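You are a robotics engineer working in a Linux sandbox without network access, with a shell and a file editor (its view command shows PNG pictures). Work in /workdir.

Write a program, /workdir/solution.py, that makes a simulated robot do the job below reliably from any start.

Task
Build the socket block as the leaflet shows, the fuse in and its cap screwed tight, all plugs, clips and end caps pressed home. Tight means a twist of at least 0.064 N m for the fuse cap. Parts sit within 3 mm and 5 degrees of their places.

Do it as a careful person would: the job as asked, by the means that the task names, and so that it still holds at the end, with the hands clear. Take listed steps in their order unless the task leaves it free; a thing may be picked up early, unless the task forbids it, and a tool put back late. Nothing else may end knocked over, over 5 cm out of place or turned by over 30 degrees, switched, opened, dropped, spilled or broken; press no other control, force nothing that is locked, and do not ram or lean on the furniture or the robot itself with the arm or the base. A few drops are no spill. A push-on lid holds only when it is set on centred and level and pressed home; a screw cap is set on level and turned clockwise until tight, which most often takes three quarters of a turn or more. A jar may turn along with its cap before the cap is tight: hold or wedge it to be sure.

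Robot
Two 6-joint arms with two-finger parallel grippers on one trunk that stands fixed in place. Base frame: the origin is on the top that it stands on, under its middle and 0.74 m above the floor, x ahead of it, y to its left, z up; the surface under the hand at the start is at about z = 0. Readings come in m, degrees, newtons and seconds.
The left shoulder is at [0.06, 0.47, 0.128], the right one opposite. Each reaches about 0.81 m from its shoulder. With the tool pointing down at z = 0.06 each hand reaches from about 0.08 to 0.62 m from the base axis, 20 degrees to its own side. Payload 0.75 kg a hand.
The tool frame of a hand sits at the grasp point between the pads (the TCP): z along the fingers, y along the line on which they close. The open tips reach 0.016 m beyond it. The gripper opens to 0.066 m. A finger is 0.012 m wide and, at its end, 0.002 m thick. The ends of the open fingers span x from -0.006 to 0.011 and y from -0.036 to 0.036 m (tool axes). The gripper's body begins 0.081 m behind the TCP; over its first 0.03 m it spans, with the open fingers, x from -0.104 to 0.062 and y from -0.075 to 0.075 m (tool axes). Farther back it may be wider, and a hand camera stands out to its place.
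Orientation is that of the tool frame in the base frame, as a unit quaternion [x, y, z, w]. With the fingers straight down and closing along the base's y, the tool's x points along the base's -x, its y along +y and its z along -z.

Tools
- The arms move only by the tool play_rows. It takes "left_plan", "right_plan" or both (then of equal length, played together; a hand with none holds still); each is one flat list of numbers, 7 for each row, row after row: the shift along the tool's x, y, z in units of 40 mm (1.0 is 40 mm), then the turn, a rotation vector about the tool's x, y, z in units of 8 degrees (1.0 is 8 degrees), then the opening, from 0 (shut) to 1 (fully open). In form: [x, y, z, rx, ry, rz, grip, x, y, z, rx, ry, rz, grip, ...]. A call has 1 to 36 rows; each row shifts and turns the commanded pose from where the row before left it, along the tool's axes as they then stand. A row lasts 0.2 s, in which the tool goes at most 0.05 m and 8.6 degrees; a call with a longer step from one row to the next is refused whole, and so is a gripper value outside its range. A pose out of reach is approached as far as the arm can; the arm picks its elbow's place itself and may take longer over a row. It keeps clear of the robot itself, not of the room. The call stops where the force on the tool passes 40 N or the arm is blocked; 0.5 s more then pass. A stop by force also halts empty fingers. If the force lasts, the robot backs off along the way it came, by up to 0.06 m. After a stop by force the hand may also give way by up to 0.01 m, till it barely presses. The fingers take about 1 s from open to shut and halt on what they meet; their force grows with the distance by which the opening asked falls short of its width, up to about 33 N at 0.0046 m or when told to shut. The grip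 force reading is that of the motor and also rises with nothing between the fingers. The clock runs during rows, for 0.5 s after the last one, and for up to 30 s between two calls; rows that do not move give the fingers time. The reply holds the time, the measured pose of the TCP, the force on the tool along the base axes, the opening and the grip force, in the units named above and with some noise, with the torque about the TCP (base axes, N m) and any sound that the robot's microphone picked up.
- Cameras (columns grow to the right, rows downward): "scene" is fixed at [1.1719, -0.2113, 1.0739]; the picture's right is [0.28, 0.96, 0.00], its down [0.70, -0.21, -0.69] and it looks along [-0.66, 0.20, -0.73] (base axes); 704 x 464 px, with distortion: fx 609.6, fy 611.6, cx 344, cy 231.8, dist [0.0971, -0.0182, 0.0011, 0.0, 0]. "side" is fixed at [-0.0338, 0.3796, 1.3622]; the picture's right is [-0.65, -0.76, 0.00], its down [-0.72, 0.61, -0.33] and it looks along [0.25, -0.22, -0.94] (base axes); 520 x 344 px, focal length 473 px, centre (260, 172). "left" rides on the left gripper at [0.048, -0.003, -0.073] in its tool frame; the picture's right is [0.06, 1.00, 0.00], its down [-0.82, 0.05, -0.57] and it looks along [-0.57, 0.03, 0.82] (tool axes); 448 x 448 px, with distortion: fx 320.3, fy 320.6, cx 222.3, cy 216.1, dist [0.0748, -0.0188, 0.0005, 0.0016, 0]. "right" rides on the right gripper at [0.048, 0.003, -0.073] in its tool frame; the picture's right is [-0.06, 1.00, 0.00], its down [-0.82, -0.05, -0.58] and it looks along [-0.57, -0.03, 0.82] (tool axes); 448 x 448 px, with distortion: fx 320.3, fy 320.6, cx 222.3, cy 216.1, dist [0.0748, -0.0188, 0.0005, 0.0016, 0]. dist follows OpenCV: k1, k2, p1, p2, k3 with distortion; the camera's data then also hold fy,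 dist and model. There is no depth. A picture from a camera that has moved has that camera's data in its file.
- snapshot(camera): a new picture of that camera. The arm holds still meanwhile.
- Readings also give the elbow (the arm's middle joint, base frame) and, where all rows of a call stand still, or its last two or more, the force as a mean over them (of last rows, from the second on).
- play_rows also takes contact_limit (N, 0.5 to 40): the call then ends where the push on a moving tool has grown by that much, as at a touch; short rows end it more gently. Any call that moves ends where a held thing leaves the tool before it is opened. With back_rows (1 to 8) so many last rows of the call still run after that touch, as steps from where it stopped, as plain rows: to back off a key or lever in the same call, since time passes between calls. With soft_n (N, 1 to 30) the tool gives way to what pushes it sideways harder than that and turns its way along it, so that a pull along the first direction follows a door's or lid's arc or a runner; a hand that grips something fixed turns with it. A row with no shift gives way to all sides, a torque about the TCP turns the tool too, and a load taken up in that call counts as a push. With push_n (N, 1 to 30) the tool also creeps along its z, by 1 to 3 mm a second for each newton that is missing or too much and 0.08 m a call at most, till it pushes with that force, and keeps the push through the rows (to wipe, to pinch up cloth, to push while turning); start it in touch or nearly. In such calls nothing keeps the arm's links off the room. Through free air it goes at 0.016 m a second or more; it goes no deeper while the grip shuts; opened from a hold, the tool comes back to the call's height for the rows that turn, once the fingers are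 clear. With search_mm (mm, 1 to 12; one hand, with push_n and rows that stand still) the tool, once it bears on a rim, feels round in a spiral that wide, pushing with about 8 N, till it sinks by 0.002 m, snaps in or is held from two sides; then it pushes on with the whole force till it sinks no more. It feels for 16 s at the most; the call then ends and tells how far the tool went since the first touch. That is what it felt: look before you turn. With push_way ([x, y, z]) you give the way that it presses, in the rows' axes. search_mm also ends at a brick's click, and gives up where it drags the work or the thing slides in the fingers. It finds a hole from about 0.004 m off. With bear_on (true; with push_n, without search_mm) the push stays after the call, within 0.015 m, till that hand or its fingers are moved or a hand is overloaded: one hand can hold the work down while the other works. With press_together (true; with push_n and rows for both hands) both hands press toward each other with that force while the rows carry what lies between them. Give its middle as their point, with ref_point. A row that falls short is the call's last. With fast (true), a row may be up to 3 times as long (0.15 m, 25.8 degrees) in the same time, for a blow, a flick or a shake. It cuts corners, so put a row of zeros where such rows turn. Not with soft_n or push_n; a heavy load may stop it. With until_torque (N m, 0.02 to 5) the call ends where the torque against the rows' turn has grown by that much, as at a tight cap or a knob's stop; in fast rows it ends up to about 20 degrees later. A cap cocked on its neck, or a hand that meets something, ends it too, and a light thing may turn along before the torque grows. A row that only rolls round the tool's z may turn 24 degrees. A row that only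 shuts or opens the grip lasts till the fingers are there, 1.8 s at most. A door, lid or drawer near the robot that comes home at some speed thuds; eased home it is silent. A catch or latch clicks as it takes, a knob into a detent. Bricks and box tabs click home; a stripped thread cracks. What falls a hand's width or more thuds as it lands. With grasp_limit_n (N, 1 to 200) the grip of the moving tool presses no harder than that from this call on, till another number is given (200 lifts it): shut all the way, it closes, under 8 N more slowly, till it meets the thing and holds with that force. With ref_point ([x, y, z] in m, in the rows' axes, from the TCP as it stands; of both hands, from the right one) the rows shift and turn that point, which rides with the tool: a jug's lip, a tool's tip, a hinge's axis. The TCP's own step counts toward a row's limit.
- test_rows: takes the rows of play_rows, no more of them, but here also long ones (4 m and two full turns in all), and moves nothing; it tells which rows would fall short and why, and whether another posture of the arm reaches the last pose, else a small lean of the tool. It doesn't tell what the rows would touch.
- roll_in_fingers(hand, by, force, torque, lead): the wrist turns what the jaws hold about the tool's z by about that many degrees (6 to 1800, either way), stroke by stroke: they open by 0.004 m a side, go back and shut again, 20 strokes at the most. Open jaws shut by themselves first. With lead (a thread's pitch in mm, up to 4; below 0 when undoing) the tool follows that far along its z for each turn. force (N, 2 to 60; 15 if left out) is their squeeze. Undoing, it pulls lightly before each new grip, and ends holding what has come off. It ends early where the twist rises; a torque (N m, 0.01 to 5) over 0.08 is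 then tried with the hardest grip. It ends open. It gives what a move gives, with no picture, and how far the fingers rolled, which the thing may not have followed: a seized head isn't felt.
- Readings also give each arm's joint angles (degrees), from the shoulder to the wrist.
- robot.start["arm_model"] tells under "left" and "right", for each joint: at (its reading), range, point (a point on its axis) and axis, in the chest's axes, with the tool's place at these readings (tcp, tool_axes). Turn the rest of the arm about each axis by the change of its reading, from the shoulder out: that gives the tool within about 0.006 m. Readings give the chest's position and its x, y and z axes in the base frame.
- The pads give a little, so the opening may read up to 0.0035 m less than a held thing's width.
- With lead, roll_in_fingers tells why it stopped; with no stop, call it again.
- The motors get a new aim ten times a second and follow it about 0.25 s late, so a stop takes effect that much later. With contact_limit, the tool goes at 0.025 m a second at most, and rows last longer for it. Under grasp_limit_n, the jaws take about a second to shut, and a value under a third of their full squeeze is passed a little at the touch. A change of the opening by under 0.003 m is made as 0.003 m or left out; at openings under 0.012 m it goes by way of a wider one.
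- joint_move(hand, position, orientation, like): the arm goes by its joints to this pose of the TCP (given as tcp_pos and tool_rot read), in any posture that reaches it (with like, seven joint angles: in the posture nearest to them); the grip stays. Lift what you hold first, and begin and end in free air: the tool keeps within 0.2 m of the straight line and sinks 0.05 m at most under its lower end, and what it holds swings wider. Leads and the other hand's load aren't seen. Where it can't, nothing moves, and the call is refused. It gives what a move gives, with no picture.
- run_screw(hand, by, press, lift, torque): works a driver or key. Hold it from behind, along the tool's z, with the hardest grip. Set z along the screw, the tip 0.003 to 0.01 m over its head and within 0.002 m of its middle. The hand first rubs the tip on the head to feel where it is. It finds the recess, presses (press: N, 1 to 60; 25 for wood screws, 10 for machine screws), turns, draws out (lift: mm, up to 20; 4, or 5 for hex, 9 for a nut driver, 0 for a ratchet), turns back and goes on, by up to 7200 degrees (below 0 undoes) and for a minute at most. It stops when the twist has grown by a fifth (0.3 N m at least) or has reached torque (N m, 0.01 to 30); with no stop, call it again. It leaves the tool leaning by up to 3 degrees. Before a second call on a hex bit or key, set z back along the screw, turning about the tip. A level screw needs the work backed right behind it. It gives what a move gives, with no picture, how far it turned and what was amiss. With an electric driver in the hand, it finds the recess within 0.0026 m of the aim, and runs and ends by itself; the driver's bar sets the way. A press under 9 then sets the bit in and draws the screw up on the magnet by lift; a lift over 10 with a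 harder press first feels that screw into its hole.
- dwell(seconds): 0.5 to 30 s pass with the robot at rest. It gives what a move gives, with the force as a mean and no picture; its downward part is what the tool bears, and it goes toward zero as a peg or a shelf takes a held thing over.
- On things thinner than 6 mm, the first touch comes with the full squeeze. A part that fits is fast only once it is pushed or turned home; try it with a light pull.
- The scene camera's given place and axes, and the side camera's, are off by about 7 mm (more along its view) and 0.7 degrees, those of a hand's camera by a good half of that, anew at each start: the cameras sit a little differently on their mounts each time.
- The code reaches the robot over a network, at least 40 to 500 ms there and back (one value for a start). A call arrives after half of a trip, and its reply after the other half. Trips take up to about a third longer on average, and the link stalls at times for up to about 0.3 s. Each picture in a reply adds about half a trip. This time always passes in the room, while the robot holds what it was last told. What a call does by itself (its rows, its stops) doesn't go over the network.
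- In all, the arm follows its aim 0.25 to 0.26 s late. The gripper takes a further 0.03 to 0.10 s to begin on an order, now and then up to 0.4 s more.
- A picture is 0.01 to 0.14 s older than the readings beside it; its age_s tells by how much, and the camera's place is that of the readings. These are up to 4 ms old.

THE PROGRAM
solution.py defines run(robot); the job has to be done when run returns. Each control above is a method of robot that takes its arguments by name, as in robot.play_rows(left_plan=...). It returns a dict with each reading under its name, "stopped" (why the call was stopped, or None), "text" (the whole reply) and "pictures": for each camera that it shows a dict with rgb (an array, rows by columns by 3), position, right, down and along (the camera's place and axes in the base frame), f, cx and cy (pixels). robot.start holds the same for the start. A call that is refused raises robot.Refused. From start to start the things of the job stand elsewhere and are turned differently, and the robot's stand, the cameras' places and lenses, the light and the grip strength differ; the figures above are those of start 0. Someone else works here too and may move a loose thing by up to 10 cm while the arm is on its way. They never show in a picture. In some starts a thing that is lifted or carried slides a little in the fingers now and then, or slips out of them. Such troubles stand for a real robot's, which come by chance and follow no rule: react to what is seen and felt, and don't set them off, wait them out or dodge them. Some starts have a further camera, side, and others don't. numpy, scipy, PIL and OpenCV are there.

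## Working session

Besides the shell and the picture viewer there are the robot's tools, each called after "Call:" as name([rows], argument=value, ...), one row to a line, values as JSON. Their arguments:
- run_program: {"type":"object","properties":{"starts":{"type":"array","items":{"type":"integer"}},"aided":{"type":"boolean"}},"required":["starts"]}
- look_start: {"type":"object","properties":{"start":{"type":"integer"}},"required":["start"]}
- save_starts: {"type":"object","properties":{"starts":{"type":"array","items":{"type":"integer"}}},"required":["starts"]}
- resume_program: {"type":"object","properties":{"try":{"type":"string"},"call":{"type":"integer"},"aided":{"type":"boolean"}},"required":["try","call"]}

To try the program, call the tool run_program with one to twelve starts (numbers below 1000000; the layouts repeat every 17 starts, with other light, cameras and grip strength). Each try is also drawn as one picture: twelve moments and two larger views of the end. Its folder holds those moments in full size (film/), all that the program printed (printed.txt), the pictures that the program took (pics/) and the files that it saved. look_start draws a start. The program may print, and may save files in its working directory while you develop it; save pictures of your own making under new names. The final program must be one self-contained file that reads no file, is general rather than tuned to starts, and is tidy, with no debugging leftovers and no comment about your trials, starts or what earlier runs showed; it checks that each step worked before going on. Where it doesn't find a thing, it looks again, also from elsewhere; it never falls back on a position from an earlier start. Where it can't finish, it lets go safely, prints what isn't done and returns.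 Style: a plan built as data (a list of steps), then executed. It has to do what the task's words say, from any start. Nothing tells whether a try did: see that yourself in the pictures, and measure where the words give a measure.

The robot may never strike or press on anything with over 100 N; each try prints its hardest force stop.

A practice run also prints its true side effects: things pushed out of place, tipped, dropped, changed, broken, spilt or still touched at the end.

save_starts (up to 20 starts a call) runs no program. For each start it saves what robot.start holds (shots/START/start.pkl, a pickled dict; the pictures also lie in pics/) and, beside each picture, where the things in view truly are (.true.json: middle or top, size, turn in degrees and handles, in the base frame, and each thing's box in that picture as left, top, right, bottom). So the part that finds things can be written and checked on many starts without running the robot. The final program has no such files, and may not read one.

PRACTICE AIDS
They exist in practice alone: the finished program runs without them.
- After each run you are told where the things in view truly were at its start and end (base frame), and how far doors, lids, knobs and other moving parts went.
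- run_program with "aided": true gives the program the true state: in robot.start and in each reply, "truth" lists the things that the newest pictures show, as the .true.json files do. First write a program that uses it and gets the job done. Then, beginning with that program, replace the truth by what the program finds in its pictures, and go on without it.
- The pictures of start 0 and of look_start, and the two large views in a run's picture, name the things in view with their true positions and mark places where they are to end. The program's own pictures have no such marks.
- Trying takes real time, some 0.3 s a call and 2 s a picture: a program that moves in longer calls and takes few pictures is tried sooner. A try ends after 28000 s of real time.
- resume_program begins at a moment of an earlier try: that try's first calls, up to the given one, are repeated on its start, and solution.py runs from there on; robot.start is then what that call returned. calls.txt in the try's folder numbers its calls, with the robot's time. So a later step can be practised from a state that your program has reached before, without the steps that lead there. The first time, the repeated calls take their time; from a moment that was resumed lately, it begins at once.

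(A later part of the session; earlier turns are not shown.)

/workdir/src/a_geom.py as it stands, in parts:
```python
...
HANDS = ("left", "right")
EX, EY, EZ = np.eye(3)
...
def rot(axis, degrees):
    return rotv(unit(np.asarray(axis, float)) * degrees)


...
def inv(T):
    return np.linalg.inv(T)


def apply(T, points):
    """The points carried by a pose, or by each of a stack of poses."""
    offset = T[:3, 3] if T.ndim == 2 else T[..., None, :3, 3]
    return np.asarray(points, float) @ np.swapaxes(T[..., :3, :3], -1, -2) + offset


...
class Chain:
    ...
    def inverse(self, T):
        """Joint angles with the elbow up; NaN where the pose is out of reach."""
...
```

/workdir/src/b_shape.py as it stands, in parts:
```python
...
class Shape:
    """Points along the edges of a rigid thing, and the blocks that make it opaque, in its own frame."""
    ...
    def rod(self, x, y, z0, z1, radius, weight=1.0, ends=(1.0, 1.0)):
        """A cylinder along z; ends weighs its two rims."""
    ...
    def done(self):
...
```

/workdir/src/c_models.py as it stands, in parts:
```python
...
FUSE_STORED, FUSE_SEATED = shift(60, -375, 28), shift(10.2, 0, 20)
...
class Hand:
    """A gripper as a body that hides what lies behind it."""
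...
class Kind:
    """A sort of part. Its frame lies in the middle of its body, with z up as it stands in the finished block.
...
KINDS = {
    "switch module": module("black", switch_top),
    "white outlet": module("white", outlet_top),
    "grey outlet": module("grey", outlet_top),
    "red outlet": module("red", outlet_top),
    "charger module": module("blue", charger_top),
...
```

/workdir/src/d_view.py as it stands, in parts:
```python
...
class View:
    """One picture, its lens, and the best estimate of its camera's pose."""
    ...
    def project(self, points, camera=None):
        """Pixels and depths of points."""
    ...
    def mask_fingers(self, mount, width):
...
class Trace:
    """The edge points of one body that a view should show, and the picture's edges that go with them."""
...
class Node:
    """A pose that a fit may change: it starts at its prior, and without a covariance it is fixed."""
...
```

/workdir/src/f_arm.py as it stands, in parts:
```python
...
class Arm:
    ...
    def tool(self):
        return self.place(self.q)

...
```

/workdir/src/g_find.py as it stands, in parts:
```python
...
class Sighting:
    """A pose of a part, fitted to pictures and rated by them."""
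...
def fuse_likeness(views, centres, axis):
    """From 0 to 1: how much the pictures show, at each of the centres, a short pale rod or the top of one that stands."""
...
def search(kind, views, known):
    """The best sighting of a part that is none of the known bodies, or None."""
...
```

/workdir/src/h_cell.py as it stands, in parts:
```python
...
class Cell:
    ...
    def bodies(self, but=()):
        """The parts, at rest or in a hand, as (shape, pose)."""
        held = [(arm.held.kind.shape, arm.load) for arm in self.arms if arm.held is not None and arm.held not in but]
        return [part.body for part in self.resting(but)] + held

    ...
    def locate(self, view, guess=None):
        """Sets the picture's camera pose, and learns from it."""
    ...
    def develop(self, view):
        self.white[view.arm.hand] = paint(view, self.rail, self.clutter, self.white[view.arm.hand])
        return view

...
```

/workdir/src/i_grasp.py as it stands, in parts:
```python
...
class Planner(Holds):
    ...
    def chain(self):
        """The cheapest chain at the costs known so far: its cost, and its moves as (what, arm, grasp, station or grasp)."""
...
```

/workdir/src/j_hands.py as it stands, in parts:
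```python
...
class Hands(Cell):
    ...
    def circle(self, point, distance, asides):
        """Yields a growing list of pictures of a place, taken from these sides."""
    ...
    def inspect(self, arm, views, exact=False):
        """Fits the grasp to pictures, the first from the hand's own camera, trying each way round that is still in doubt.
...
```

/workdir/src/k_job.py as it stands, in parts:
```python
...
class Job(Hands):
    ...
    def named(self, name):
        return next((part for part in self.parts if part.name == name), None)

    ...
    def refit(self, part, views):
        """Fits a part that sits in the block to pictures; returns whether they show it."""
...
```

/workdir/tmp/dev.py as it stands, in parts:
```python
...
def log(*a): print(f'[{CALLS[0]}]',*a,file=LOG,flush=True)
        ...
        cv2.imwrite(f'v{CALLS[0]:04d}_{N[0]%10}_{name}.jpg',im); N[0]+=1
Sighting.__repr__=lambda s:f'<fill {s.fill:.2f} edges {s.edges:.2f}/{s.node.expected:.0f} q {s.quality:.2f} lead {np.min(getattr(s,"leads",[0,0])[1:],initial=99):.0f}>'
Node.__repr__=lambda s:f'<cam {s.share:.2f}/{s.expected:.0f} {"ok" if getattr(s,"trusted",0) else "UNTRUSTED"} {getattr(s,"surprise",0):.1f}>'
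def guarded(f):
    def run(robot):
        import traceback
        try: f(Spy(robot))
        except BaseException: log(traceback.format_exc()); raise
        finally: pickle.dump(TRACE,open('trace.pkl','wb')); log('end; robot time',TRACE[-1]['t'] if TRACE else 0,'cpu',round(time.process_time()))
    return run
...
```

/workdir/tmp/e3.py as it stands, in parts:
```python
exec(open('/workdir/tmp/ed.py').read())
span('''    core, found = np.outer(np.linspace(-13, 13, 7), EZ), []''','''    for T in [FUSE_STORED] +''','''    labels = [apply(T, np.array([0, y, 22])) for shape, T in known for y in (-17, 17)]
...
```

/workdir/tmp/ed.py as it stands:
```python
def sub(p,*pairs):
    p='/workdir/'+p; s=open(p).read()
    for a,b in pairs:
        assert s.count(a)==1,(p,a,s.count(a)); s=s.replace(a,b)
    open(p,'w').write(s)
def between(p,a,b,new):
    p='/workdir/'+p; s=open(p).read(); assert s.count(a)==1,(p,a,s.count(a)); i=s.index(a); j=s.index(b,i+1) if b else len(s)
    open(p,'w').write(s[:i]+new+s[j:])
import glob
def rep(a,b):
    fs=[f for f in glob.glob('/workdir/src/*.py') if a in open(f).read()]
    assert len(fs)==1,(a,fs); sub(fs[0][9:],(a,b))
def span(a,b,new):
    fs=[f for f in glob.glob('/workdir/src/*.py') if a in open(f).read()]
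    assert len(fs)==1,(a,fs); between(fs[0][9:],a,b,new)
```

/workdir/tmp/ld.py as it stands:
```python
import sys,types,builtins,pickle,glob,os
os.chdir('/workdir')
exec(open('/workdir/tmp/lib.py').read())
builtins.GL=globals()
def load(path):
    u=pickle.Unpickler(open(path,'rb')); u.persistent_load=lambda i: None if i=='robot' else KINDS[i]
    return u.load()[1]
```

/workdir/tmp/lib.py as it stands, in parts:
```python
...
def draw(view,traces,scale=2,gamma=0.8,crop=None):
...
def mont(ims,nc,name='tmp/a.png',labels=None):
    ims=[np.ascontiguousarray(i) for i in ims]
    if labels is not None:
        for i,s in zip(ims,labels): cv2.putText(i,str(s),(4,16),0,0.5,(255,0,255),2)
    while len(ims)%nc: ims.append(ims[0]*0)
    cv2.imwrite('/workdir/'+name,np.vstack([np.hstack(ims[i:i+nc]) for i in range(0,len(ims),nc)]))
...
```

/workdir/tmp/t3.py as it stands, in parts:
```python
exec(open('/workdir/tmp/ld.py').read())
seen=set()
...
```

View /workdir/tmp/a.png

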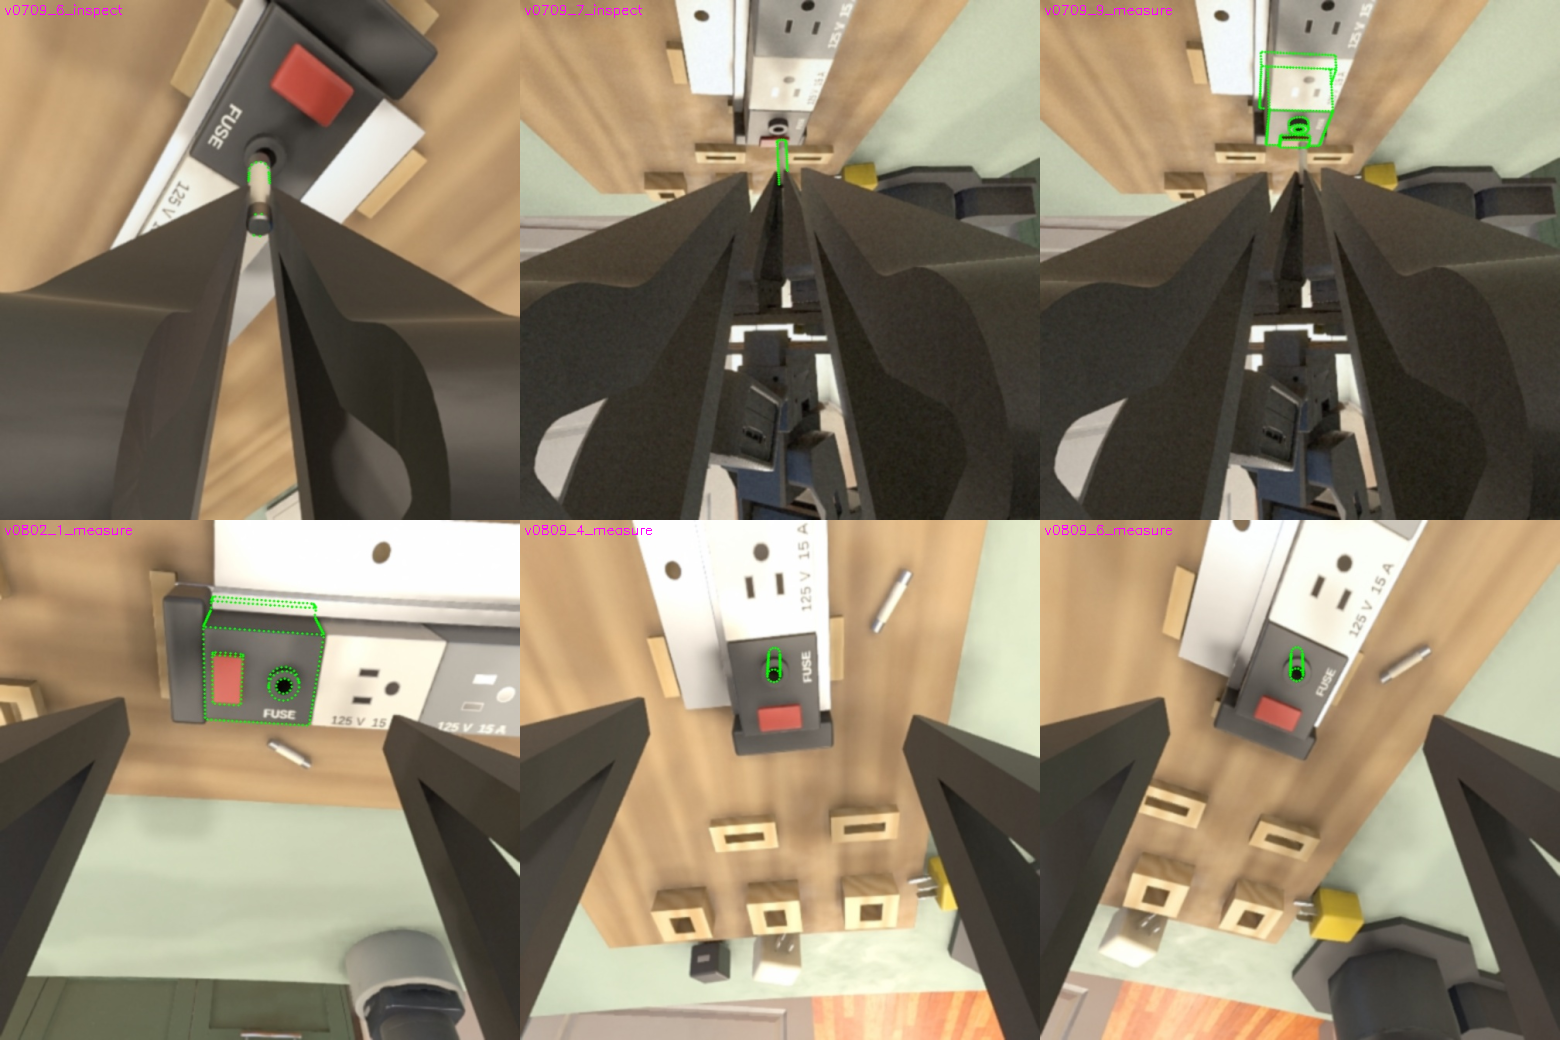

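```bash
cd /workdir && cat > tmp/en.py <<'E'
import sys,glob,re,collections
import numpy as np
def vec(s): return [np.array(x.split(),float) for x in re.findall(r'\[([-\d\. e]+)\]',s)]
rows=collections.defaultdict(list)
for f in sorted(sum((glob.glob(f'/workdir/runs/{r}_*/log.txt') for r in sys.argv[1:]),[])):
    s=f.split('start')[1].split('/')[0]; n=0; last=None; name=None
    def flush():
        if n: rows[name].append(f"{s}:{n}({last[0]:.1f},{last[1]:.1f})")
    for l in open(f,errors='ignore'):
        body=l.split('] ',1)[-1]
        if body.startswith('=== step'): flush(); name=' '.join(body.split()[2:-2]); n=0
        if body.startswith('  hover'): n+=1; last=vec(body)[1]
    flush()
for k,v in rows.items(): print(k[:14].ljust(14),' '.join(v))
E
python3 tmp/en.py 027; grep -n "fuse" src/c_models.py | cut -c1-220; grep -n "def make_switch" -A14 src/c_models.py | cut -c1-200
```

```text
0 end cap      29:1(-0.1,-0.4) 30:1(-0.1,-0.6) 31:1(-0.3,0.2) 32:1(-0.2,-0.4) 33:1(0.2,-0.0) 34:1(-0.2,0.2) 35:1(-0.1,-0.3) 36:1(-0.2,-0.0)
7 end cap      29:1(0.2,-0.5) 30:1(0.4,0.2) 31:1(0.1,-0.2) 32:1(-0.1,0.0) 33:1(0.1,0.5) 34:1(0.1,0.2) 35:1(0.3,-0.1) 36:1(0.1,-0.2)
8 fuse         29:20(0.4,1.0) 30:3(-0.7,0.2) 31:1(-0.2,0.2) 32:1(-0.1,-0.2) 33:1(0.3,0.1) 34:1(0.1,0.4) 35:2(-0.2,0.7) 36:2(-0.4,-0.1)
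10 clip        29:1(-0.3,0.3) 30:4(0.5,-0.0) 31:1(0.1,0.1) 32:4(0.4,-0.1) 33:1(0.2,-0.3) 34:2(0.4,0.1) 35:1(0.1,-0.5) 36:2(-0.7,0.1)
11 clip        29:1(-0.1,-0.2) 30:1(-0.1,-0.3) 31:1(0.1,0.1) 32:3(-0.6,-0.8) 33:1(-0.1,0.3) 34:1(-0.7,-0.1) 35:1(-0.2,-1.0) 36:1(1.2,0.3)
12 outlet test 29:1(-0.3,-0.2) 30:1(0.5,0.1) 31:1(0.3,0.0) 32:1(0.1,0.3) 33:1(-0.1,-0.1) 34:1(0.1,-0.2) 35:1(0.1,0.3) 36:1(-0.4,-0.1)
13 plug timer  29:1(-0.6,0.7) 30:1(-0.0,-0.4) 31:1(0.1,0.2) 32:1(-0.0,0.2) 33:2(0.6,0.2) 34:1(-0.0,-0.2) 35:2(-0.5,0.5) 36:1(0.2,-0.1)
14 phone charg 29:1(0.1,0.0) 30:2(-0.4,-0.2) 31:1(-0.1,-0.2) 32:1(0.2,-0.2) 33:1(-0.1,0.3) 34:1(0.3,-0.3) 35:1(0.5,0.1) 36:1(-0.1,-0.1)
15 purple stic 29:1(-0.0,0.3) 30:2(0.1,0.1) 31:9(0.6,-1.5) 32:1(0.3,0.3) 33:1(-0.1,-0.2) 34:1(0.3,-0.3) 35:1(-0.4,0.2) 36:1(-0.4,0.2)
16 pink stick  29:1(-0.1,-0.1) 30:1(0.1,1.0) 31:1(0.1,0.1) 32:1(0.1,-0.4) 33:1(0.3,-0.1) 34:5(0.1,1.4) 35:1(-0.0,0.1) 36:1(-0.1,0.1)
17 teal stick  29:2(-0.2,-0.5) 30:2(0.1,-0.6) 31:1(0.5,0.1) 32:2(-0.1,0.1) 33:1(0.1,-0.1) 34:1(-0.1,-0.1) 35:1(0.4,0.2) 36:1(0.4,0.2)
18 white stick 29:3(0.5,-0.2) 30:2(-0.4,-0.5) 31:1(-0.1,-0.3) 32:1(0.3,0.0) 33:1(0.2,0.1) 34:1(-0.0,0.2) 35:1(-0.2,-0.3) 36:2(-0.2,-0.2)
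180:def fuse_cap():
202:    "fuse cap": fuse_cap(),
203:    "fuse": Kind("metal", (3, 3, 16), Shape(1.5).rod(0, 0, -16, 16, 3), [rot(EX, 180)], 21.2, is_round=True),
```

```bash
cd /workdir && ls runs/027_start29/pics | wc -l; ls runs/027_start29/pics | sed -n '100,104p'; grep -n "snapshot" runs/027_start29/calls.txt | awk -F'[ :]+' '{print $2}' | tr '\n' ' ' | cut -c1-900; sed -n '705,710p' runs/027_start29/calls.txt | cut -c1-150; grep -n "switch" src/c_models.py | cut -c1-250
```

```text
654
1123_left.png
1145_left.json
1145_left.png
1147_left.json
1147_left.png
5 7 9 11 13 15 17 19 21 23 25 29 31 33 35 37 39 41 43 45 47 50 53 55 57 62 64 76 78 80 86 88 90 98 101 102 118 120 122 124 127 132 134 144 146 148 150 152 157 159 166 187 189 191 208 210 213 215 217 224 227 237 239 241 244 246 248 254 257 264 290 292 295 309 311 314 316 318 324 326 333 352 354 356 368 370 373 375 377 386 389 398 400 403 410 412 417 437 439 442 444 446 452 454 459 475 477 480 482 484 489 491 501 503 505 512 515 522 536 538 541 543 545 551 553 555 565 568 569 588 590 593 595 598 600 602 610 613 615 625 629 630 708 709 800 802 804 806 809 811 813 816 818 820 823 825 831 833 842 844 847 849 851 853 855 858 866 868 882 884 886 888 890 894 900 902 904 914 918 919 1023 1025 1027 1029 1032 1035 1037 1043 1045 1047 1057 1061 1062 1083 1085 1088 1090 1092 1098 1101 1109 1111 1113 1118 1120 1122 1133 1137 1138 1156 1158 1161 1163 1165 1167 1169 1174 1178 1188 1190 1192 1199 1202 12
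705 1149.0 s joint_move
706 1150.0 s play_rows
707 1154.0 s play_rows
708 1154.1 s snapshot
709 1154.2 s snapshot
710 1155.4 s play_rows
138:def switch_top(shape):
187:    "switch module": module("black", switch_top),
```

```bash
cd /workdir && sed -n 136,146p src/c_models.py | cut -c1-250; R=runs/027_start29; ls $R/pics/*.png | xargs -n1 basename | sort -n | tr '\n' ' ' | cut -c1-100; python3 - <<'E'
import cv2,numpy as np,glob
R='/workdir/runs/027_start29/'
ims=[]
for f,c,r in (('v0630_2',(336,240),70),('v0630_3',(338,190),50),('v0709_6',(336,240),70),('v0709_7',(338,190),50)):
    im=cv2.imread(glob.glob(R+f+'*')[0])
    ims.append(cv2.resize(im[c[1]-r:c[1]+r,c[0]-r:c[0]+r],(420,420),interpolation=cv2.INTER_CUBIC))
cv2.imwrite('/workdir/tmp/a.png',np.hstack(ims))
E
```

```text
def switch_top(shape):
    return shape.box((-20.8, -10.9, 20), (-8.1, 10.9, 23.6)).rod(10.2, 0, 20, 25.2, 6.6).circle(10.2, 0, 25.2, 3.35)


def charger_top(shape):
    return shape.rect(-14.8, -9.2, -6.8, 6.8, 20).rect(9.2, 14.8, -6.8, 6.8, 20)


def data_top(shape):
000_left.png 000_right.png 000_scene.png 000_side.png 007_left.png 009_left.png 011_left.png 014_lef
```

View /workdir/tmp/a.png

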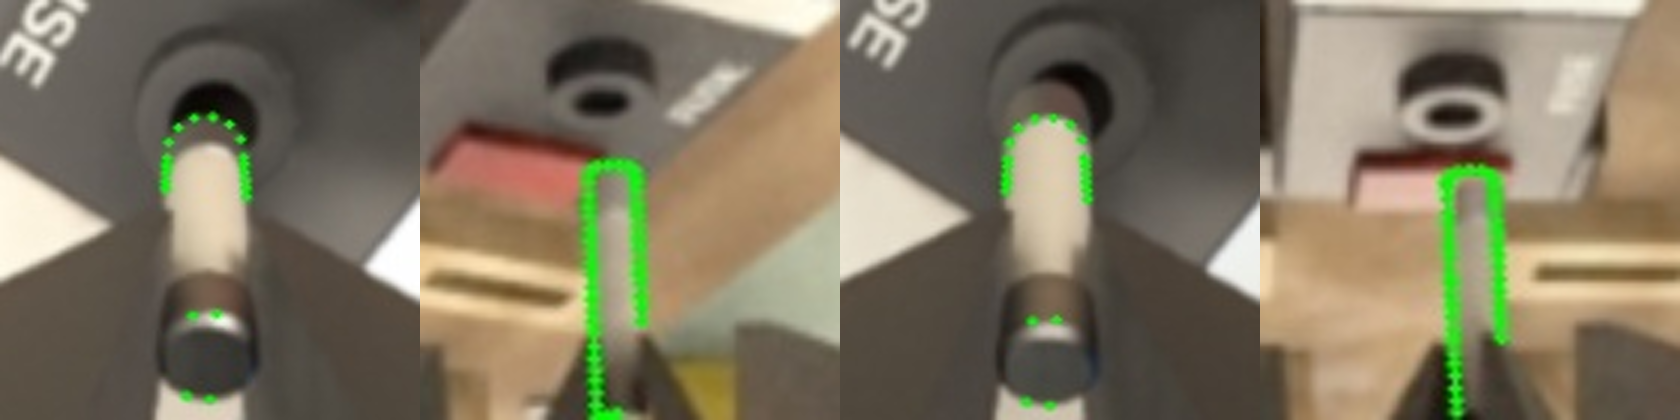

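```bash
cd /workdir && sed -n 60,155p src/b_shape.py; sed -n 72,200p src/d_view.py; cat runs/027_start29/pics/007_left.json | tr -d ' \n' | cut -c1-600
```

```text
    def edge(self, a, b, n1, n2=None, radius=0.0, weight=1.0):
        """A straight edge between faces with normals n1 and n2; with a radius, the core of a rounded edge."""
        a, b = np.asarray(a, float), np.asarray(b, float)
        n = self.count(norm(b - a))
        rest = np.r_[unit(b - a), n1, n1 if n2 is None else n2, radius, weight, norm(b - a) / n]
        for f in (np.arange(n) + 0.5) / n:
            self.rows.append(np.r_[a + f * (b - a), rest])
        return self

    def block(self, lo, hi, inset=0.3):
        self.solids.append(Solid(corners(lo, hi)))
        self.blocks.append((np.asarray(lo, float) + inset, np.asarray(hi, float) - inset))
        return self

    def box(self, lo, hi, radius=0.0, weight=1.0, foot=1.0):
        """A box; foot weighs the edges of its lowest face."""
        self.block(lo, hi, 0.3 + 0.43 * radius)
        ends = np.array([np.add(lo, radius), np.subtract(hi, radius)], float)
        for k, i, j in ((0, 1, 2), (1, 0, 2), (2, 0, 1)):
            for si, sj in itertools.product((0, 1), repeat=2):
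                a, b = ends.copy()
                a[i] = b[i] = ends[si, i]
                a[j] = b[j] = ends[sj, j]
                w = weight * (foot if j == 2 and sj == 0 else 1.0)
                if w > 0:
                    self.edge(a, b, np.eye(3)[i] * (2 * si - 1), np.eye(3)[j] * (2 * sj - 1), radius, w)
        return self

    def rect(self, x0, x1, y0, y1, z, weight=1.0):
        corners = [(x0, y0, z), (x1, y0, z), (x1, y1, z), (x0, y1, z)]
        for a, b in zip(corners, corners[1:] + corners[:1]):
            self.edge(a, b, EZ, weight=weight)
        return self

    def circle(self, x, y, z, radius, face=EZ, rim=False, weight=1.0):
        n = max(12, self.count(2 * np.pi * radius))
        for a in np.arange(n) * 2 * np.pi / n:
            out = np.array([np.cos(a), np.sin(a), 0])
            self.rows.append(np.r_[(x, y, z) + radius * out, np.cross(EZ, out), face, out if rim else face,
                                   0, weight, 2 * np.pi * radius / n])
        return self

    def rod(self, x, y, z0, z1, radius, weight=1.0, ends=(1.0, 1.0)):
        """A cylinder along z; ends weighs its two rims."""
        self.block((x - radius, y - radius, z0), (x + radius, y + radius, z1), np.array([0.32 * radius, 0.32 * radius, 0.2]))
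        for side in (-1, 1):
            self.edge((x, y, z0), (x, y, z1), np.zeros(3), radius=side * radius, weight=weight)
        for z, face, w in ((z0, -EZ, ends[0]), (z1, EZ, ends[1])):
            if w > 0:
                self.circle(x, y, z, radius, face, True, weight * w)
        return self

    def done(self):
        rows = np.array(self.rows)
        self.p, self.t, self.n1, self.n2 = (rows[:, 3 * i:3 * i + 3] for i in range(4))
        self.radius, self.weight, self.length = rows[:, 12:].T
        self.lo = np.array([b[0] for b in self.blocks]).reshape(-1, 3)
        self.hi = np.array([b[1] for b in self.blocks]).reshape(-1, 3)
        self.reach = float(np.linalg.norm(self.p, axis=1).max() + np.abs(self.radius).max())
        return self

    def facing(self, eye):
        """The edge points as seen from eye (own frame): places, weights (0 where turned away), outward normals."""
        v = unit(eye - self.p)
        f1, f2 = (self.n1 * v).sum(1), (self.n2 * v).sum(1)
        side = unit(np.cross(self.t, v))
        mid = self.n1 + self.n2
        is_rod = ~mid.any(1)
        side *= np.where(is_rod, np.sign(self.radius), np.sign((side * mid).sum(1)))[:, None]
        outline = is_rod | (f1 * f2 < 0)
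        out = np.where(outline[:, None], side, mid * 0.7071)
        weight = self.weight * (is_rod | (np.maximum(f1, f2) > 0.06))
        weight = weight * np.where((self.radius != 0) & ~outline, 0.15, 1.0)
        return self.p + np.abs(self.radius)[:, None] * out, weight, side * outline[:, None]

    def entry(self, points, eye):
        """For rays from the eye to points (own frame): the share of the way at which each meets a block."""
        d = points - eye
        d = 1 / np.where(np.abs(d) < 1e-9, 1e-9, d)[:, None, :]
        t0, t1 = (self.lo - eye) * d, (self.hi - eye) * d
        near, far = np.minimum(t0, t1).max(2), np.maximum(t0, t1).min(2)
        return np.where((near < far) & (far > 0), near, np.inf).min(1, initial=np.inf)


def hidden(points, eye, bodies):
    """Which points are behind one of the bodies, given as (shape, pose)."""
    out = np.zeros(len(points), bool)
    rays = unit(points - eye)
    for shape, T in bodies:
        to_body = T[:3, 3] - eye
        near = ~out & (to_body @ to_body - (rays @ to_body) ** 2 < shape.reach ** 2)
        if near.any() and shape.solids:
            back = inv(T)
            out[near] = shape.entry(apply(back, points[near]), apply(back, eye)) < 1
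    return out

    def __init__(self, view, camera, shape, T, blockers=()):
        eye = camera[:3, 3]
        local, weight, outward = shape.facing(apply(inv(T), eye))
        points = apply(T, local)
        pixels, depth = view.project(points, camera)
        keep = np.flatnonzero((weight > 0) & (depth > 20) & view.shows(pixels))
        keep = keep[~hidden(points[keep], eye, [(shape, T), *blockers, *view.blockers])]
        along = view.project(points[keep] + 0.1 * shape.t[keep] @ T[:3, :3].T, camera)[0] - pixels[keep]
        size = np.linalg.norm(along, axis=1) * 10 * shape.length[keep]
        self.view, self.index, self.local, self.pixels = view, keep, local[keep], pixels[keep]
        self.along = unit(along)
        self.normal = self.along[:, ::-1] * (1, -1)
        self.weight = weight[keep] * np.minimum(size / 5, 1.5)
        outer = view.project(points[keep] + 0.1 * outward[keep] @ T[:3, :3].T, camera)[0] - self.pixels
        self.outline = outward[keep].any(1)
        self.normal[(outer * self.normal).sum(1) < 0] *= -1
        self.offset = self.strength = np.zeros(len(keep))

    def search(self, span):
        """Finds the likeliest edge within span pixels along each point's normal."""
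        if not len(self.index):
            return self
        steps = np.arange(-span - 2, span + 3, dtype=float)
        line = self.pixels[:, None, :] + steps[None, :, None] * self.normal[:, None, :]
        taps = line[:, :, None, :] + np.array([-1.6, 0, 1.6])[:, None] * self.along[:, None, None, :]
        profile = self.view.sample(taps).mean(2)
        slope = np.linalg.norm(profile[:, 2:] - profile[:, :-2], axis=2)
        contrast = slope / (profile[:, 1:-1].mean(2) + 60) * self.view.shows(line[:, 1:-1])
        mid, before, after = slope[:, 1:-1], slope[:, :-2], slope[:, 2:]
        peak = (mid >= before) & (mid > after) & (contrast[:, 1:-1] > 0.03)
        merit = np.minimum(contrast[:, 1:-1], 0.3) ** 0.6 * np.exp(-0.5 * (steps[2:-2] / (0.6 * span)) ** 2) * peak
        rows, best = np.arange(len(merit)), merit.argmax(1)
        a, b, c = before[rows, best], mid[rows, best], after[rows, best]
        self.offset = steps[2:-2][best] + np.clip(0.5 * (a - c) / np.minimum(a - 2 * b + c, -1e-6), -0.5, 0.5)
        self.strength = np.clip(contrast[rows, best + 1] / 0.12, 0, 1) * peak[rows, best]
        return self

    def equations(self, camera, T):
        """Misses in pixels, and their change with a step of the body and with one of the camera."""
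        points = apply(T, self.local)
        pixels, depth = self.view.project(points, camera)
        miss = ((pixels - self.pixels) * self.normal).sum(1) - self.offset
        flat = (pixels - self.view.centre) / self.view.f
        g = np.c_[self.normal, -(self.normal * flat).sum(1)] * (self.view.f[0] / depth)[:, None] @ camera[:3, :3].T
        by_body = np.c_[g, np.radians(np.cross(points - T[:3, 3], g))]
        by_camera = -np.c_[g, np.radians(np.cross(points - camera[:3, 3], g))]
        return miss, by_body, by_camera

    def support(self, tolerance=1.2):
        """The length of edge that the picture confirms, in points of weight one."""
        return float((self.weight * np.minimum(1, 2 * self.strength) * np.exp(-0.5 * (self.offset / tolerance) ** 2)).sum())


def spread(*sigmas):
    return np.diag(np.square(np.array(sigmas, float)))


def carried(cov, source, target):
    """The covariance of a step about the point source, as one about the point target."""
    M = np.eye(6)
    M[:3, 3:] = np.radians(np.cross(np.eye(3), target - source)).T
    return M @ cov @ M.T


class Node:
    """A pose that a fit may change: it starts at its prior, and without a covariance it is fixed."""

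    def __init__(self, T, cov=None, prior=None):
        self.T, self.cov = T, cov
        self.prior = T if prior is None else prior
        self.info = None if cov is None else np.linalg.inv(cov)
        self.support = self.expected = 0.0

    @property
    def share(self):
        return self.support / max(self.expected, 1.0)


def fit(terms, spans=(8, 5, 3, 2), blockers=()):
    """Lays the edges of bodies on those in pictures. A term is (view, camera node, shape, body node)."""
    nodes = list({id(n): n for term in terms for n in (term[1], term[3]) if n.info is not None}.values())
    slot = {id(n): slice(6 * i, 6 * i + 6) for i, n in enumerate(nodes)}
    H = np.eye(6 * len(nodes))
    for span in (*spans, None):
        traces = []
        for view, camera, shape, body in terms:
            others = [(s, b.T) for v, _, s, b in terms if v is view and s is not shape]
            traces.append(Trace(view, camera.T, shape, body.T, [*others, *blockers]).search(span or 3))
        for scale in (0.7, 0.4, 0.3) if span and nodes else ():
            H, b = np.zeros_like(H), np.zeros(len(H))
            for node in nodes:
                s = slot[id(node)]
                H[s, s] += node.info
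                b[s] += node.info @ gap(node.prior, node.T)
            for trace, (_, camera, _, body) in zip(traces, terms):
                miss, by_body, by_camera = trace.equations(camera.T, body.T)
                w = trace.weight * trace.strength / (1 + (miss / (scale * span)) ** 2) ** 2 / (0.6 + 0.1 * span * span)
                moving = [(slot[id(n)], J) for n, J in ((body, by_body), (camera, by_camera)) if id(n) in slot]
                for s, J in moving:
                    b[s] -= J.T @ (w * miss)
                    for s2, J2 in moving:
                        H[s, s2] += (J.T * w) @ J2
            step = np.linalg.solve(H, b)
            for node in nodes:
                node.T = moved(node.T, step[slot[id(node)]])
    cov = np.linalg.inv(H)
    for node in {id(n): n for term in terms for n in (term[1], term[3])}.values():
        mine = [t for t, term in zip(traces, terms) if node is term[1] or node is term[3]]
        node.support, node.expected = sum(t.support() for t in mine), sum(t.weight.sum() for t in mine)
        if id(node) in slot:
            node.cov = cov[slot[id(node)], slot[id(node)]]
    return traces


def edge_maps(view, border):
    """Edge contrast of the picture in eight directions, widened for a coarse search, with an empty border."""
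    image = cv2.GaussianBlur(view.image, (0, 0), 0.8)
    gx, gy = cv2.Sobel(image, -1, 1, 0) / 4, cv2.Sobel(image, -1, 0, 1) / 4
    xx, xy, yy = (gx * gx).sum(2), (gx * gy).sum(2), (gy * gy).sum(2)
    contrast = np.minimum(np.sqrt(xx + yy) / (image.mean(2) + 60), 0.2) / 0.2
    direction = np.arctan2(2 * xy, xx - yy)
    maps = []
    for k in range(8):
        layer = contrast * np.maximum(np.cos(direction - k * np.pi / 4), 0) ** 3 * view.free
        layer = cv2.GaussianBlur(cv2.dilate(layer.astype(np.float32), np.ones((3, 3))), (0, 0), 1.2)
        maps.append(np.pad((layer - 0.7 * cv2.blur(layer, (25, 25))) * view.free, border))
    return np.array(maps)

{"position":[0.5164,0.4558,0.3542],"right":[-0.4571,-0.8893,0.0121],"down":[-0.8344,0.4336,0.3404],"along":[-0.3079,0.1455,-0.9402],"f":320.3,"cx":222.3,"cy":216.1,"fy":320.6,"dist":[0.0748,-0.0188,0.0005,0.0016,0],"model":"radial","age_s":0.015}
```

```bash
cd /workdir && cat > tmp/pv.py <<'E'
exec(open('/workdir/tmp/ld.py').read())
import re
LOGS=[]
def log(*a): LOGS.append(' '.join(map(str,a)))
shots=note=lambda *a,**k:None
Sighting.__repr__=lambda s:f'<fill {s.fill:.2f} edges {s.edges:.2f}/{s.node.expected:.0f} q {s.quality:.2f} lead {np.min(getattr(s,"leads",[0,0])[1:],initial=99):.0f}>'
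Node.__repr__=lambda s:f'<cam {s.share:.2f}/{s.expected:.0f} {"ok" if getattr(s,"trusted",0) else "UNTRUSTED"}>'
class Run:
    def __init__(s,name):
        s.d='/workdir/runs/'+name+'/'
        calls=[int(l.split()[0]) for l in open(s.d+'calls.txt') if 'snapshot' in l]
        files=sorted((f for f in glob.glob(s.d+'pics/*.png') if not os.path.basename(f).startswith('000')),key=lambda f:int(os.path.basename(f).split('_')[0]))
        assert len(calls)==len(files),(len(calls),len(files))
        s.pics=dict(zip(calls,files)); s.trace=pickle.load(open(s.d+'trace.pkl','rb')); s.log=open(s.d+'log.txt',errors='ignore').read().split('\n')
    def job(s,k): return load(s.d+f's{k}.pkl')
    def calls(s,pat): return [int(l[1:l.index(']')]) for l in s.log if re.search(pat,l) and l.startswith('[')]
    def view(s,job,call,locate=True,blocker=False):
        f=s.pics[call]; hand=f.split('_')[-1][:-4]; arm=job.arms[HANDS.index(hand)]
        p=json.load(open(f[:-4]+'.json')); p['rgb']=cv2.imread(f)[:,:,::-1]
        v=View(p); v.arm=arm; v.q=arm.chain.inverse(v.read@inv(arm.given_mount))
        for a in job.arms:
            ts=[t for t in s.trace if t['call']<call and t['hand']==a.hand]
            if ts: a.width=ts[-1]['w']; a.q=ts[-1]['q']
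        arm.q=v.q; v.opening=arm.width; v.mask_fingers(arm.mount,arm.width)
        if blocker: v.blockers=[(Hand(arm.partner.width),arm.partner.tool)]
        return job.develop(job.locate(v)) if locate else v
E
cat > tmp/t5.py <<'E'
exec(open('/workdir/tmp/pv.py').read())
r=Run('027_start29'); job=r.job(8)
ims=[]
for c in (800,802,804,806,809):
    v=r.view(job,c); px=v.project(np.array([-69,104,13.]))[0]
    ims.append(draw(v,[],6,1,(px,35)))
    print(px,v.project(np.array([-69,104,13.]))[1]/v.f[0])
mont(ims[1:],4)
E
OMP_NUM_THREADS=1 python3 tmp/t5.py
```

```text
[335.18  51.51] 0.5804734187593981
[247.78 204.25] 0.7543427007042532
[324.42  70.25] 0.6420026181838752
[238.62 189.77] 0.8048120876407948
[317.08 126.56] 0.7111240665092481
```

View /workdir/tmp/a.png

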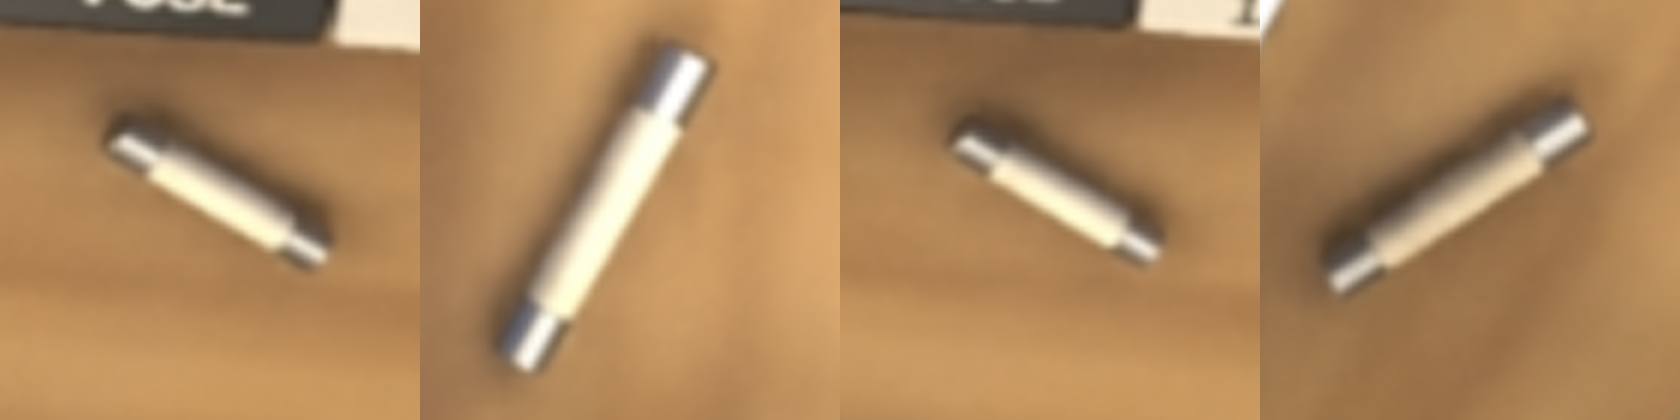

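```bash
cd /workdir && cat > tmp/t6.py <<'E'
exec(open('/workdir/tmp/pv.py').read())
def model(w,r=3.0,z=9.8):
    sh=Shape(1.5).rod(0,0,-16,16,r)
    if w:
        for zz in(-z,z): sh.circle(0,0,zz,r,np.zeros(3),True,w)
    return sh.done()
ims=[]
for name in sys.argv[1:]:
    r=Run(name); cs=r.calls('inspect 2 fuse \[')
    for c in cs:
        job=r.job(8); part=job.named('fuse'); G0=part.grasp; job7=r.job(7)
        job7.parts=[p for p in job7.parts if p.name!='fuse']+[part]; part.T=None
        arm=job7.arms[HANDS.index(r.pics[c].split('_')[-1][:-4])]; arm.held=part
        side=r.view(job7,c-1,blocker=True); own=r.view(job7,c)
        out=[]
        for w in (0,1,2):
            KINDS['fuse'].shape=model(w); part.grasp=G0
            for k in range(2): job7.inspect(arm,[own,side],True)
            F=inv(part.grasp); F0=inv(G0); s=np.sign(F0[2,2])
            d=apply(F,np.array([0,0,16*s]))-apply(F0,np.array([0,0,16*s]))
            out.append(f"w{w} tool {d} world {arm.tool[:3,:3]@d} pitch {np.degrees(np.arcsin(F[0,2]*s)):.1f} sh {LOGS[-1].split('share ')[1][:4]}")
            if w==1:
                P=arm.load
                for v,rad in((own,45),(side,35)): ims.append(cv2.resize(draw(v,[Trace(v,v.pose,KINDS['fuse'].shape,P).search(2)],4,0.7,(v.project(P[:3,3])[0],rad)),(280,280)))
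        print(name[4:],c,' | '.join(out[:2]))
mont(ims,6)
E
OMP_NUM_THREADS=1 python3 tmp/t6.py 027_start{29,30,31,32,33,34,35,36} 2>&1 | sed -E 's/ +/ /g'
```

```text
/workdir/tmp/t6.py:9: SyntaxWarning: invalid escape sequence '\['
 r=Run(name); cs=r.calls('inspect 2 fuse \[')
start29 630 w0 tool [ 0.02 -0.09 0.28] world [-0.08 -0.03 -0.28] pitch -1.2 sh 0.88 | w1 tool [ 0.02 -0.07 0.33] world [-0.08 -0.02 -0.33] pitch -1.1 sh 0.87
start29 709 w0 tool [ 0.37 0.02 -0.82] world [-0.16 0.32 0.82] pitch -0.4 sh 0.89 | w1 tool [ 2.73 -0.03 0.5 ] world [-1.4 2.35 -0.46] pitch 5.2 sh 0.91
start30 1163 w0 tool [-0.31 0.03 0.58] world [ 0.18 -0.25 -0.58] pitch -0.8 sh 0.83 | w1 tool [-0.25 0.05 0.82] world [ 0.17 -0.19 -0.81] pitch -0.4 sh 0.84
start31 980 w0 tool [-0.36 -0.45 0.59] world [-0.21 -0.53 -0.6 ] pitch -0.9 sh 0.71 | w1 tool [-0.15 0. 0.12] world [ 0.08 -0.13 -0.12] pitch -0.8 sh 0.73
start32 669 w0 tool [-0.12 -0.06 0.23] world [ 0.01 -0.13 -0.23] pitch -0.7 sh 0.86 | w1 tool [ 0.38 -0.04 -0.98] world [-0.24 0.3 0.98] pitch -1.1 sh 0.89
start33 788 w0 tool [-0.34 0. 0.78] world [ 0.17 -0.29 -0.78] pitch -1.1 sh 0.80 | w1 tool [-0.38 0.11 0.98] world [ 0.28 -0.27 -0.98] pitch -1.0 sh 0.79
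start34 1179 w0 tool [-0.07 -0.25 -0.44] world [-0.18 -0.19 0.44] pitch -1.0 sh 0.73 | w1 tool [ 0.17 -0.12 -0.82] world [-0.19 0.07 0.82] pitch -0.9 sh 0.74
start35 695 w0 tool [ 0.15 0. -0.13] world [-0.13 0.08 0.13] pitch 0.5 sh 0.88 | w1 tool [-0.62 0.03 -0.24] world [ 0.55 -0.28 0.24] pitch -0.9 sh 0.89
start36 702 w0 tool [ 0.12 -0.12 -0.01] world [-0.16 -0.04 0.01] pitch 0.1 sh 0.89 | w1 tool [-0.19 -0.13 0.13] world [ 0.1 -0.21 -0.13] pitch -0.2 sh 0.87
```

View /workdir/tmp/a.png

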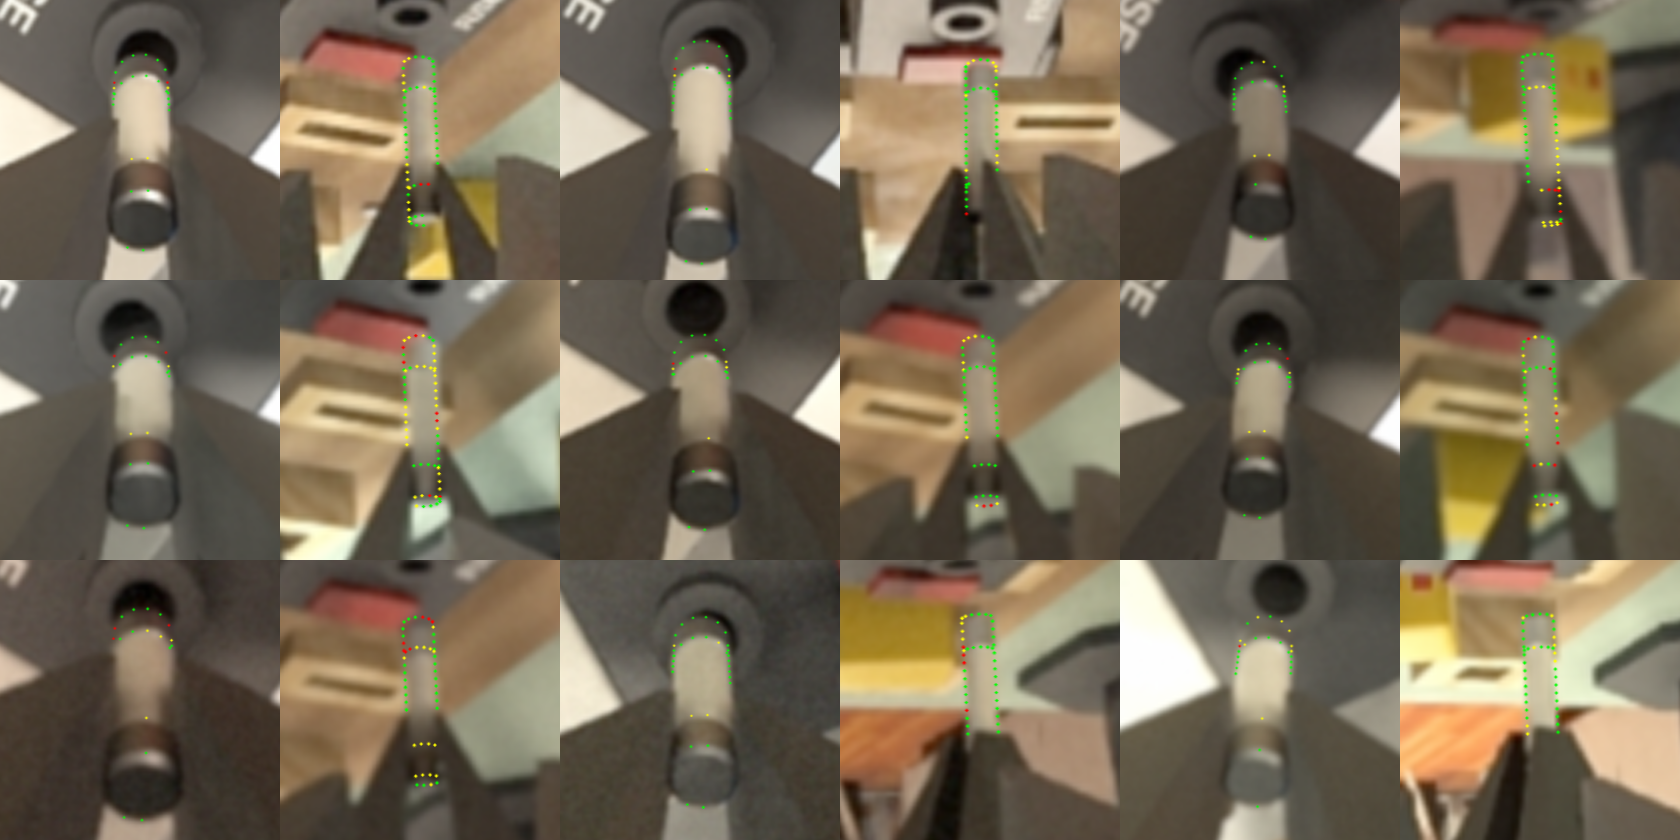

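```bash
cd /workdir && python3 - <<'E'
exec(open('/workdir/tmp/ed.py').read())
rep('''    "fuse": Kind("metal", (3, 3, 16), Shape(1.5).rod(0, 0, -16, 16, 3), [rot(EX, 180)], 21.2, is_round=True),''','''    "fuse": Kind("metal", (3, 3, 16), Shape(1.5).rod(0, 0, -16, 16, 3).band(-9.8, 3).band(9.8, 3), [rot(EX, 180)], 21.2, is_round=True),''')
rep('''    def rod(self, x, y, z0''','''    def band(self, z, radius):
        """A line round a rod."""
        return self.circle(0, 0, z, radius, np.zeros(3), True)

    def rod(self, x, y, z0''')
E
for s in 30 31 32 33 34 35 36; do grep -a "sink\|measure fuse \[" runs/027_start$s/log.txt | sed -E 's/ +/ /g; s/\[ /[/g' | cut -c1-95 | sed "s/^/$s /"; done
cat > tmp/t7.py <<'E'
exec(open('/workdir/tmp/pv.py').read())
ims=[]
for name in sys.argv[1:]:
    r=Run(name); c=r.calls(r'measure fuse \[')[0]
    job=r.job(8); part=job.named('fuse'); part.T=job.named('switch module').T@FUSE_SEATED; part.fast=False
    cs=[k for k in r.pics if k<=c][-2:]
    views=[r.view(job,k) for k in cs]
    ok=job.refit(part,views)
    print(name,ok,LOGS[-1][:90],'like',fuse_likeness(views,(job.named('switch module').T@FUSE_SEATED)[None,:3,3],EZ))
    for v in views: ims.append(cv2.resize(draw(v,[Trace(v,v.pose,part.kind.shape,part.T,job.bodies([part])).search(2)],6,0.7,(v.project(part.T[:3,3]+12*EZ)[0],22)),(210,210)))
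mont(ims,8)
E
OMP_NUM_THREADS=1 python3 tmp/t7.py 027_start{29,30,31,32,33,34,35,36} 2>&1 | sed -E 's/ +/ /g'
```

```text
30 [1187] sink 1 [-0.38 0.33 1.45 -0.02 -0.06 0. ]
30 [1199] measure fuse [0.24 0.66 -0.05 -0.19 0.05 -0. ] edges 0.89/20 at [-0.02 116.71 57.95] 30.
31 [986] sink 1 [-0.63 -0.18 0. -0.19 0.05 0.04]
31 [998] measure fuse [0.24 1.8 -0.45 0.36 0.12 0. ] edges 0.79/20 at [-0.49 117.22 57.68] 29.9 ra
32 [675] sink 1 [-0.85 0.31 0.41 0.31 0.21 -0.07]
32 [687] measure fuse [-0.18 0.64 -0.11 -0.34 -0.02 0. ] edges 0.86/20 at [-0.78 116.76 58.05] 30.
33 [794] sink 1 [-0.15 -0.11 1.36 0.15 -0.01 -0.16]
33 [806] measure fuse [-0.09 1.4 -0.16 0.64 -0.04 0. ] edges 0.86/20 at [-0.63 117.21 57.95] 29.7 
34 [1187] sink 1 [-0.51 -0.81 1.24 0.04 0.26 -0.1 ]
34 [1199] measure fuse [0.12 0.88 -0.02 -0.32 -0.04 -0. ] edges 0.86/20 at [0.39 116.75 58.08] 30.
35 [716] sink 1 [-0.42 0.31 0.08 0.14 0.14 -0.08]
35 [728] measure fuse [-0.36 1.34 -0.79 0.94 -0.03 0. ] edges 0.88/20 at [-0.84 117.37 57.38] 60.3
36 [716] sink 1 [0.16 0.33 0.58 0.21 0.03 0.03]
36 [728] measure fuse [0.28 0.69 -0.25 -0.36 0.08 -0. ] edges 0.89/20 at [-0.1 116.3 57.89] 59.5 r
027_start29 False measure fuse [ 0.51 -0.31 -7.27 0.14 0.24 -0. ] edges 0.60/15 at [ -0.1 116.11 50.54] like [0.03]
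027_start30 True measure fuse [ 0.19 1.29 -0.04 0.92 -0.04 -0. ] edges 0.82/26 at [ -0.07 117.35 57.97] like [0.39]
027_start31 True measure fuse [ 0.23 1.74 -0.09 0.37 0.17 0. ] edges 0.79/26 at [ -0.49 117.19 58.04] like [0.35]
027_start32 True measure fuse [-0.17 0.72 0.17 -0.1 -0.02 0. ] edges 0.83/26 at [ -0.78 116.85 58.33] like [0.37]
027_start33 True measure fuse [-0.17 1.39 -0.01 0.73 0.1 -0. ] edges 0.86/26 at [ -0.71 117.21 58.1 ] like [0.38]
027_start34 True measure fuse [ 0.11 0.84 0.14 -0.17 0. -0. ] edges 0.83/26 at [ 0.39 116.87 58.24] like [0.35]
027_start35 True measure fuse [-0.36 1.38 -0.54 1.11 -0.05 0. ] edges 0.84/26 at [ -0.83 117.41 57.63] like [0.35]
027_start36 True measure fuse [ 0.24 0.77 -0.16 -0.17 0.15 0. ] edges 0.86/26 at [ -0.14 116.39 57.98] like [0.37]
```

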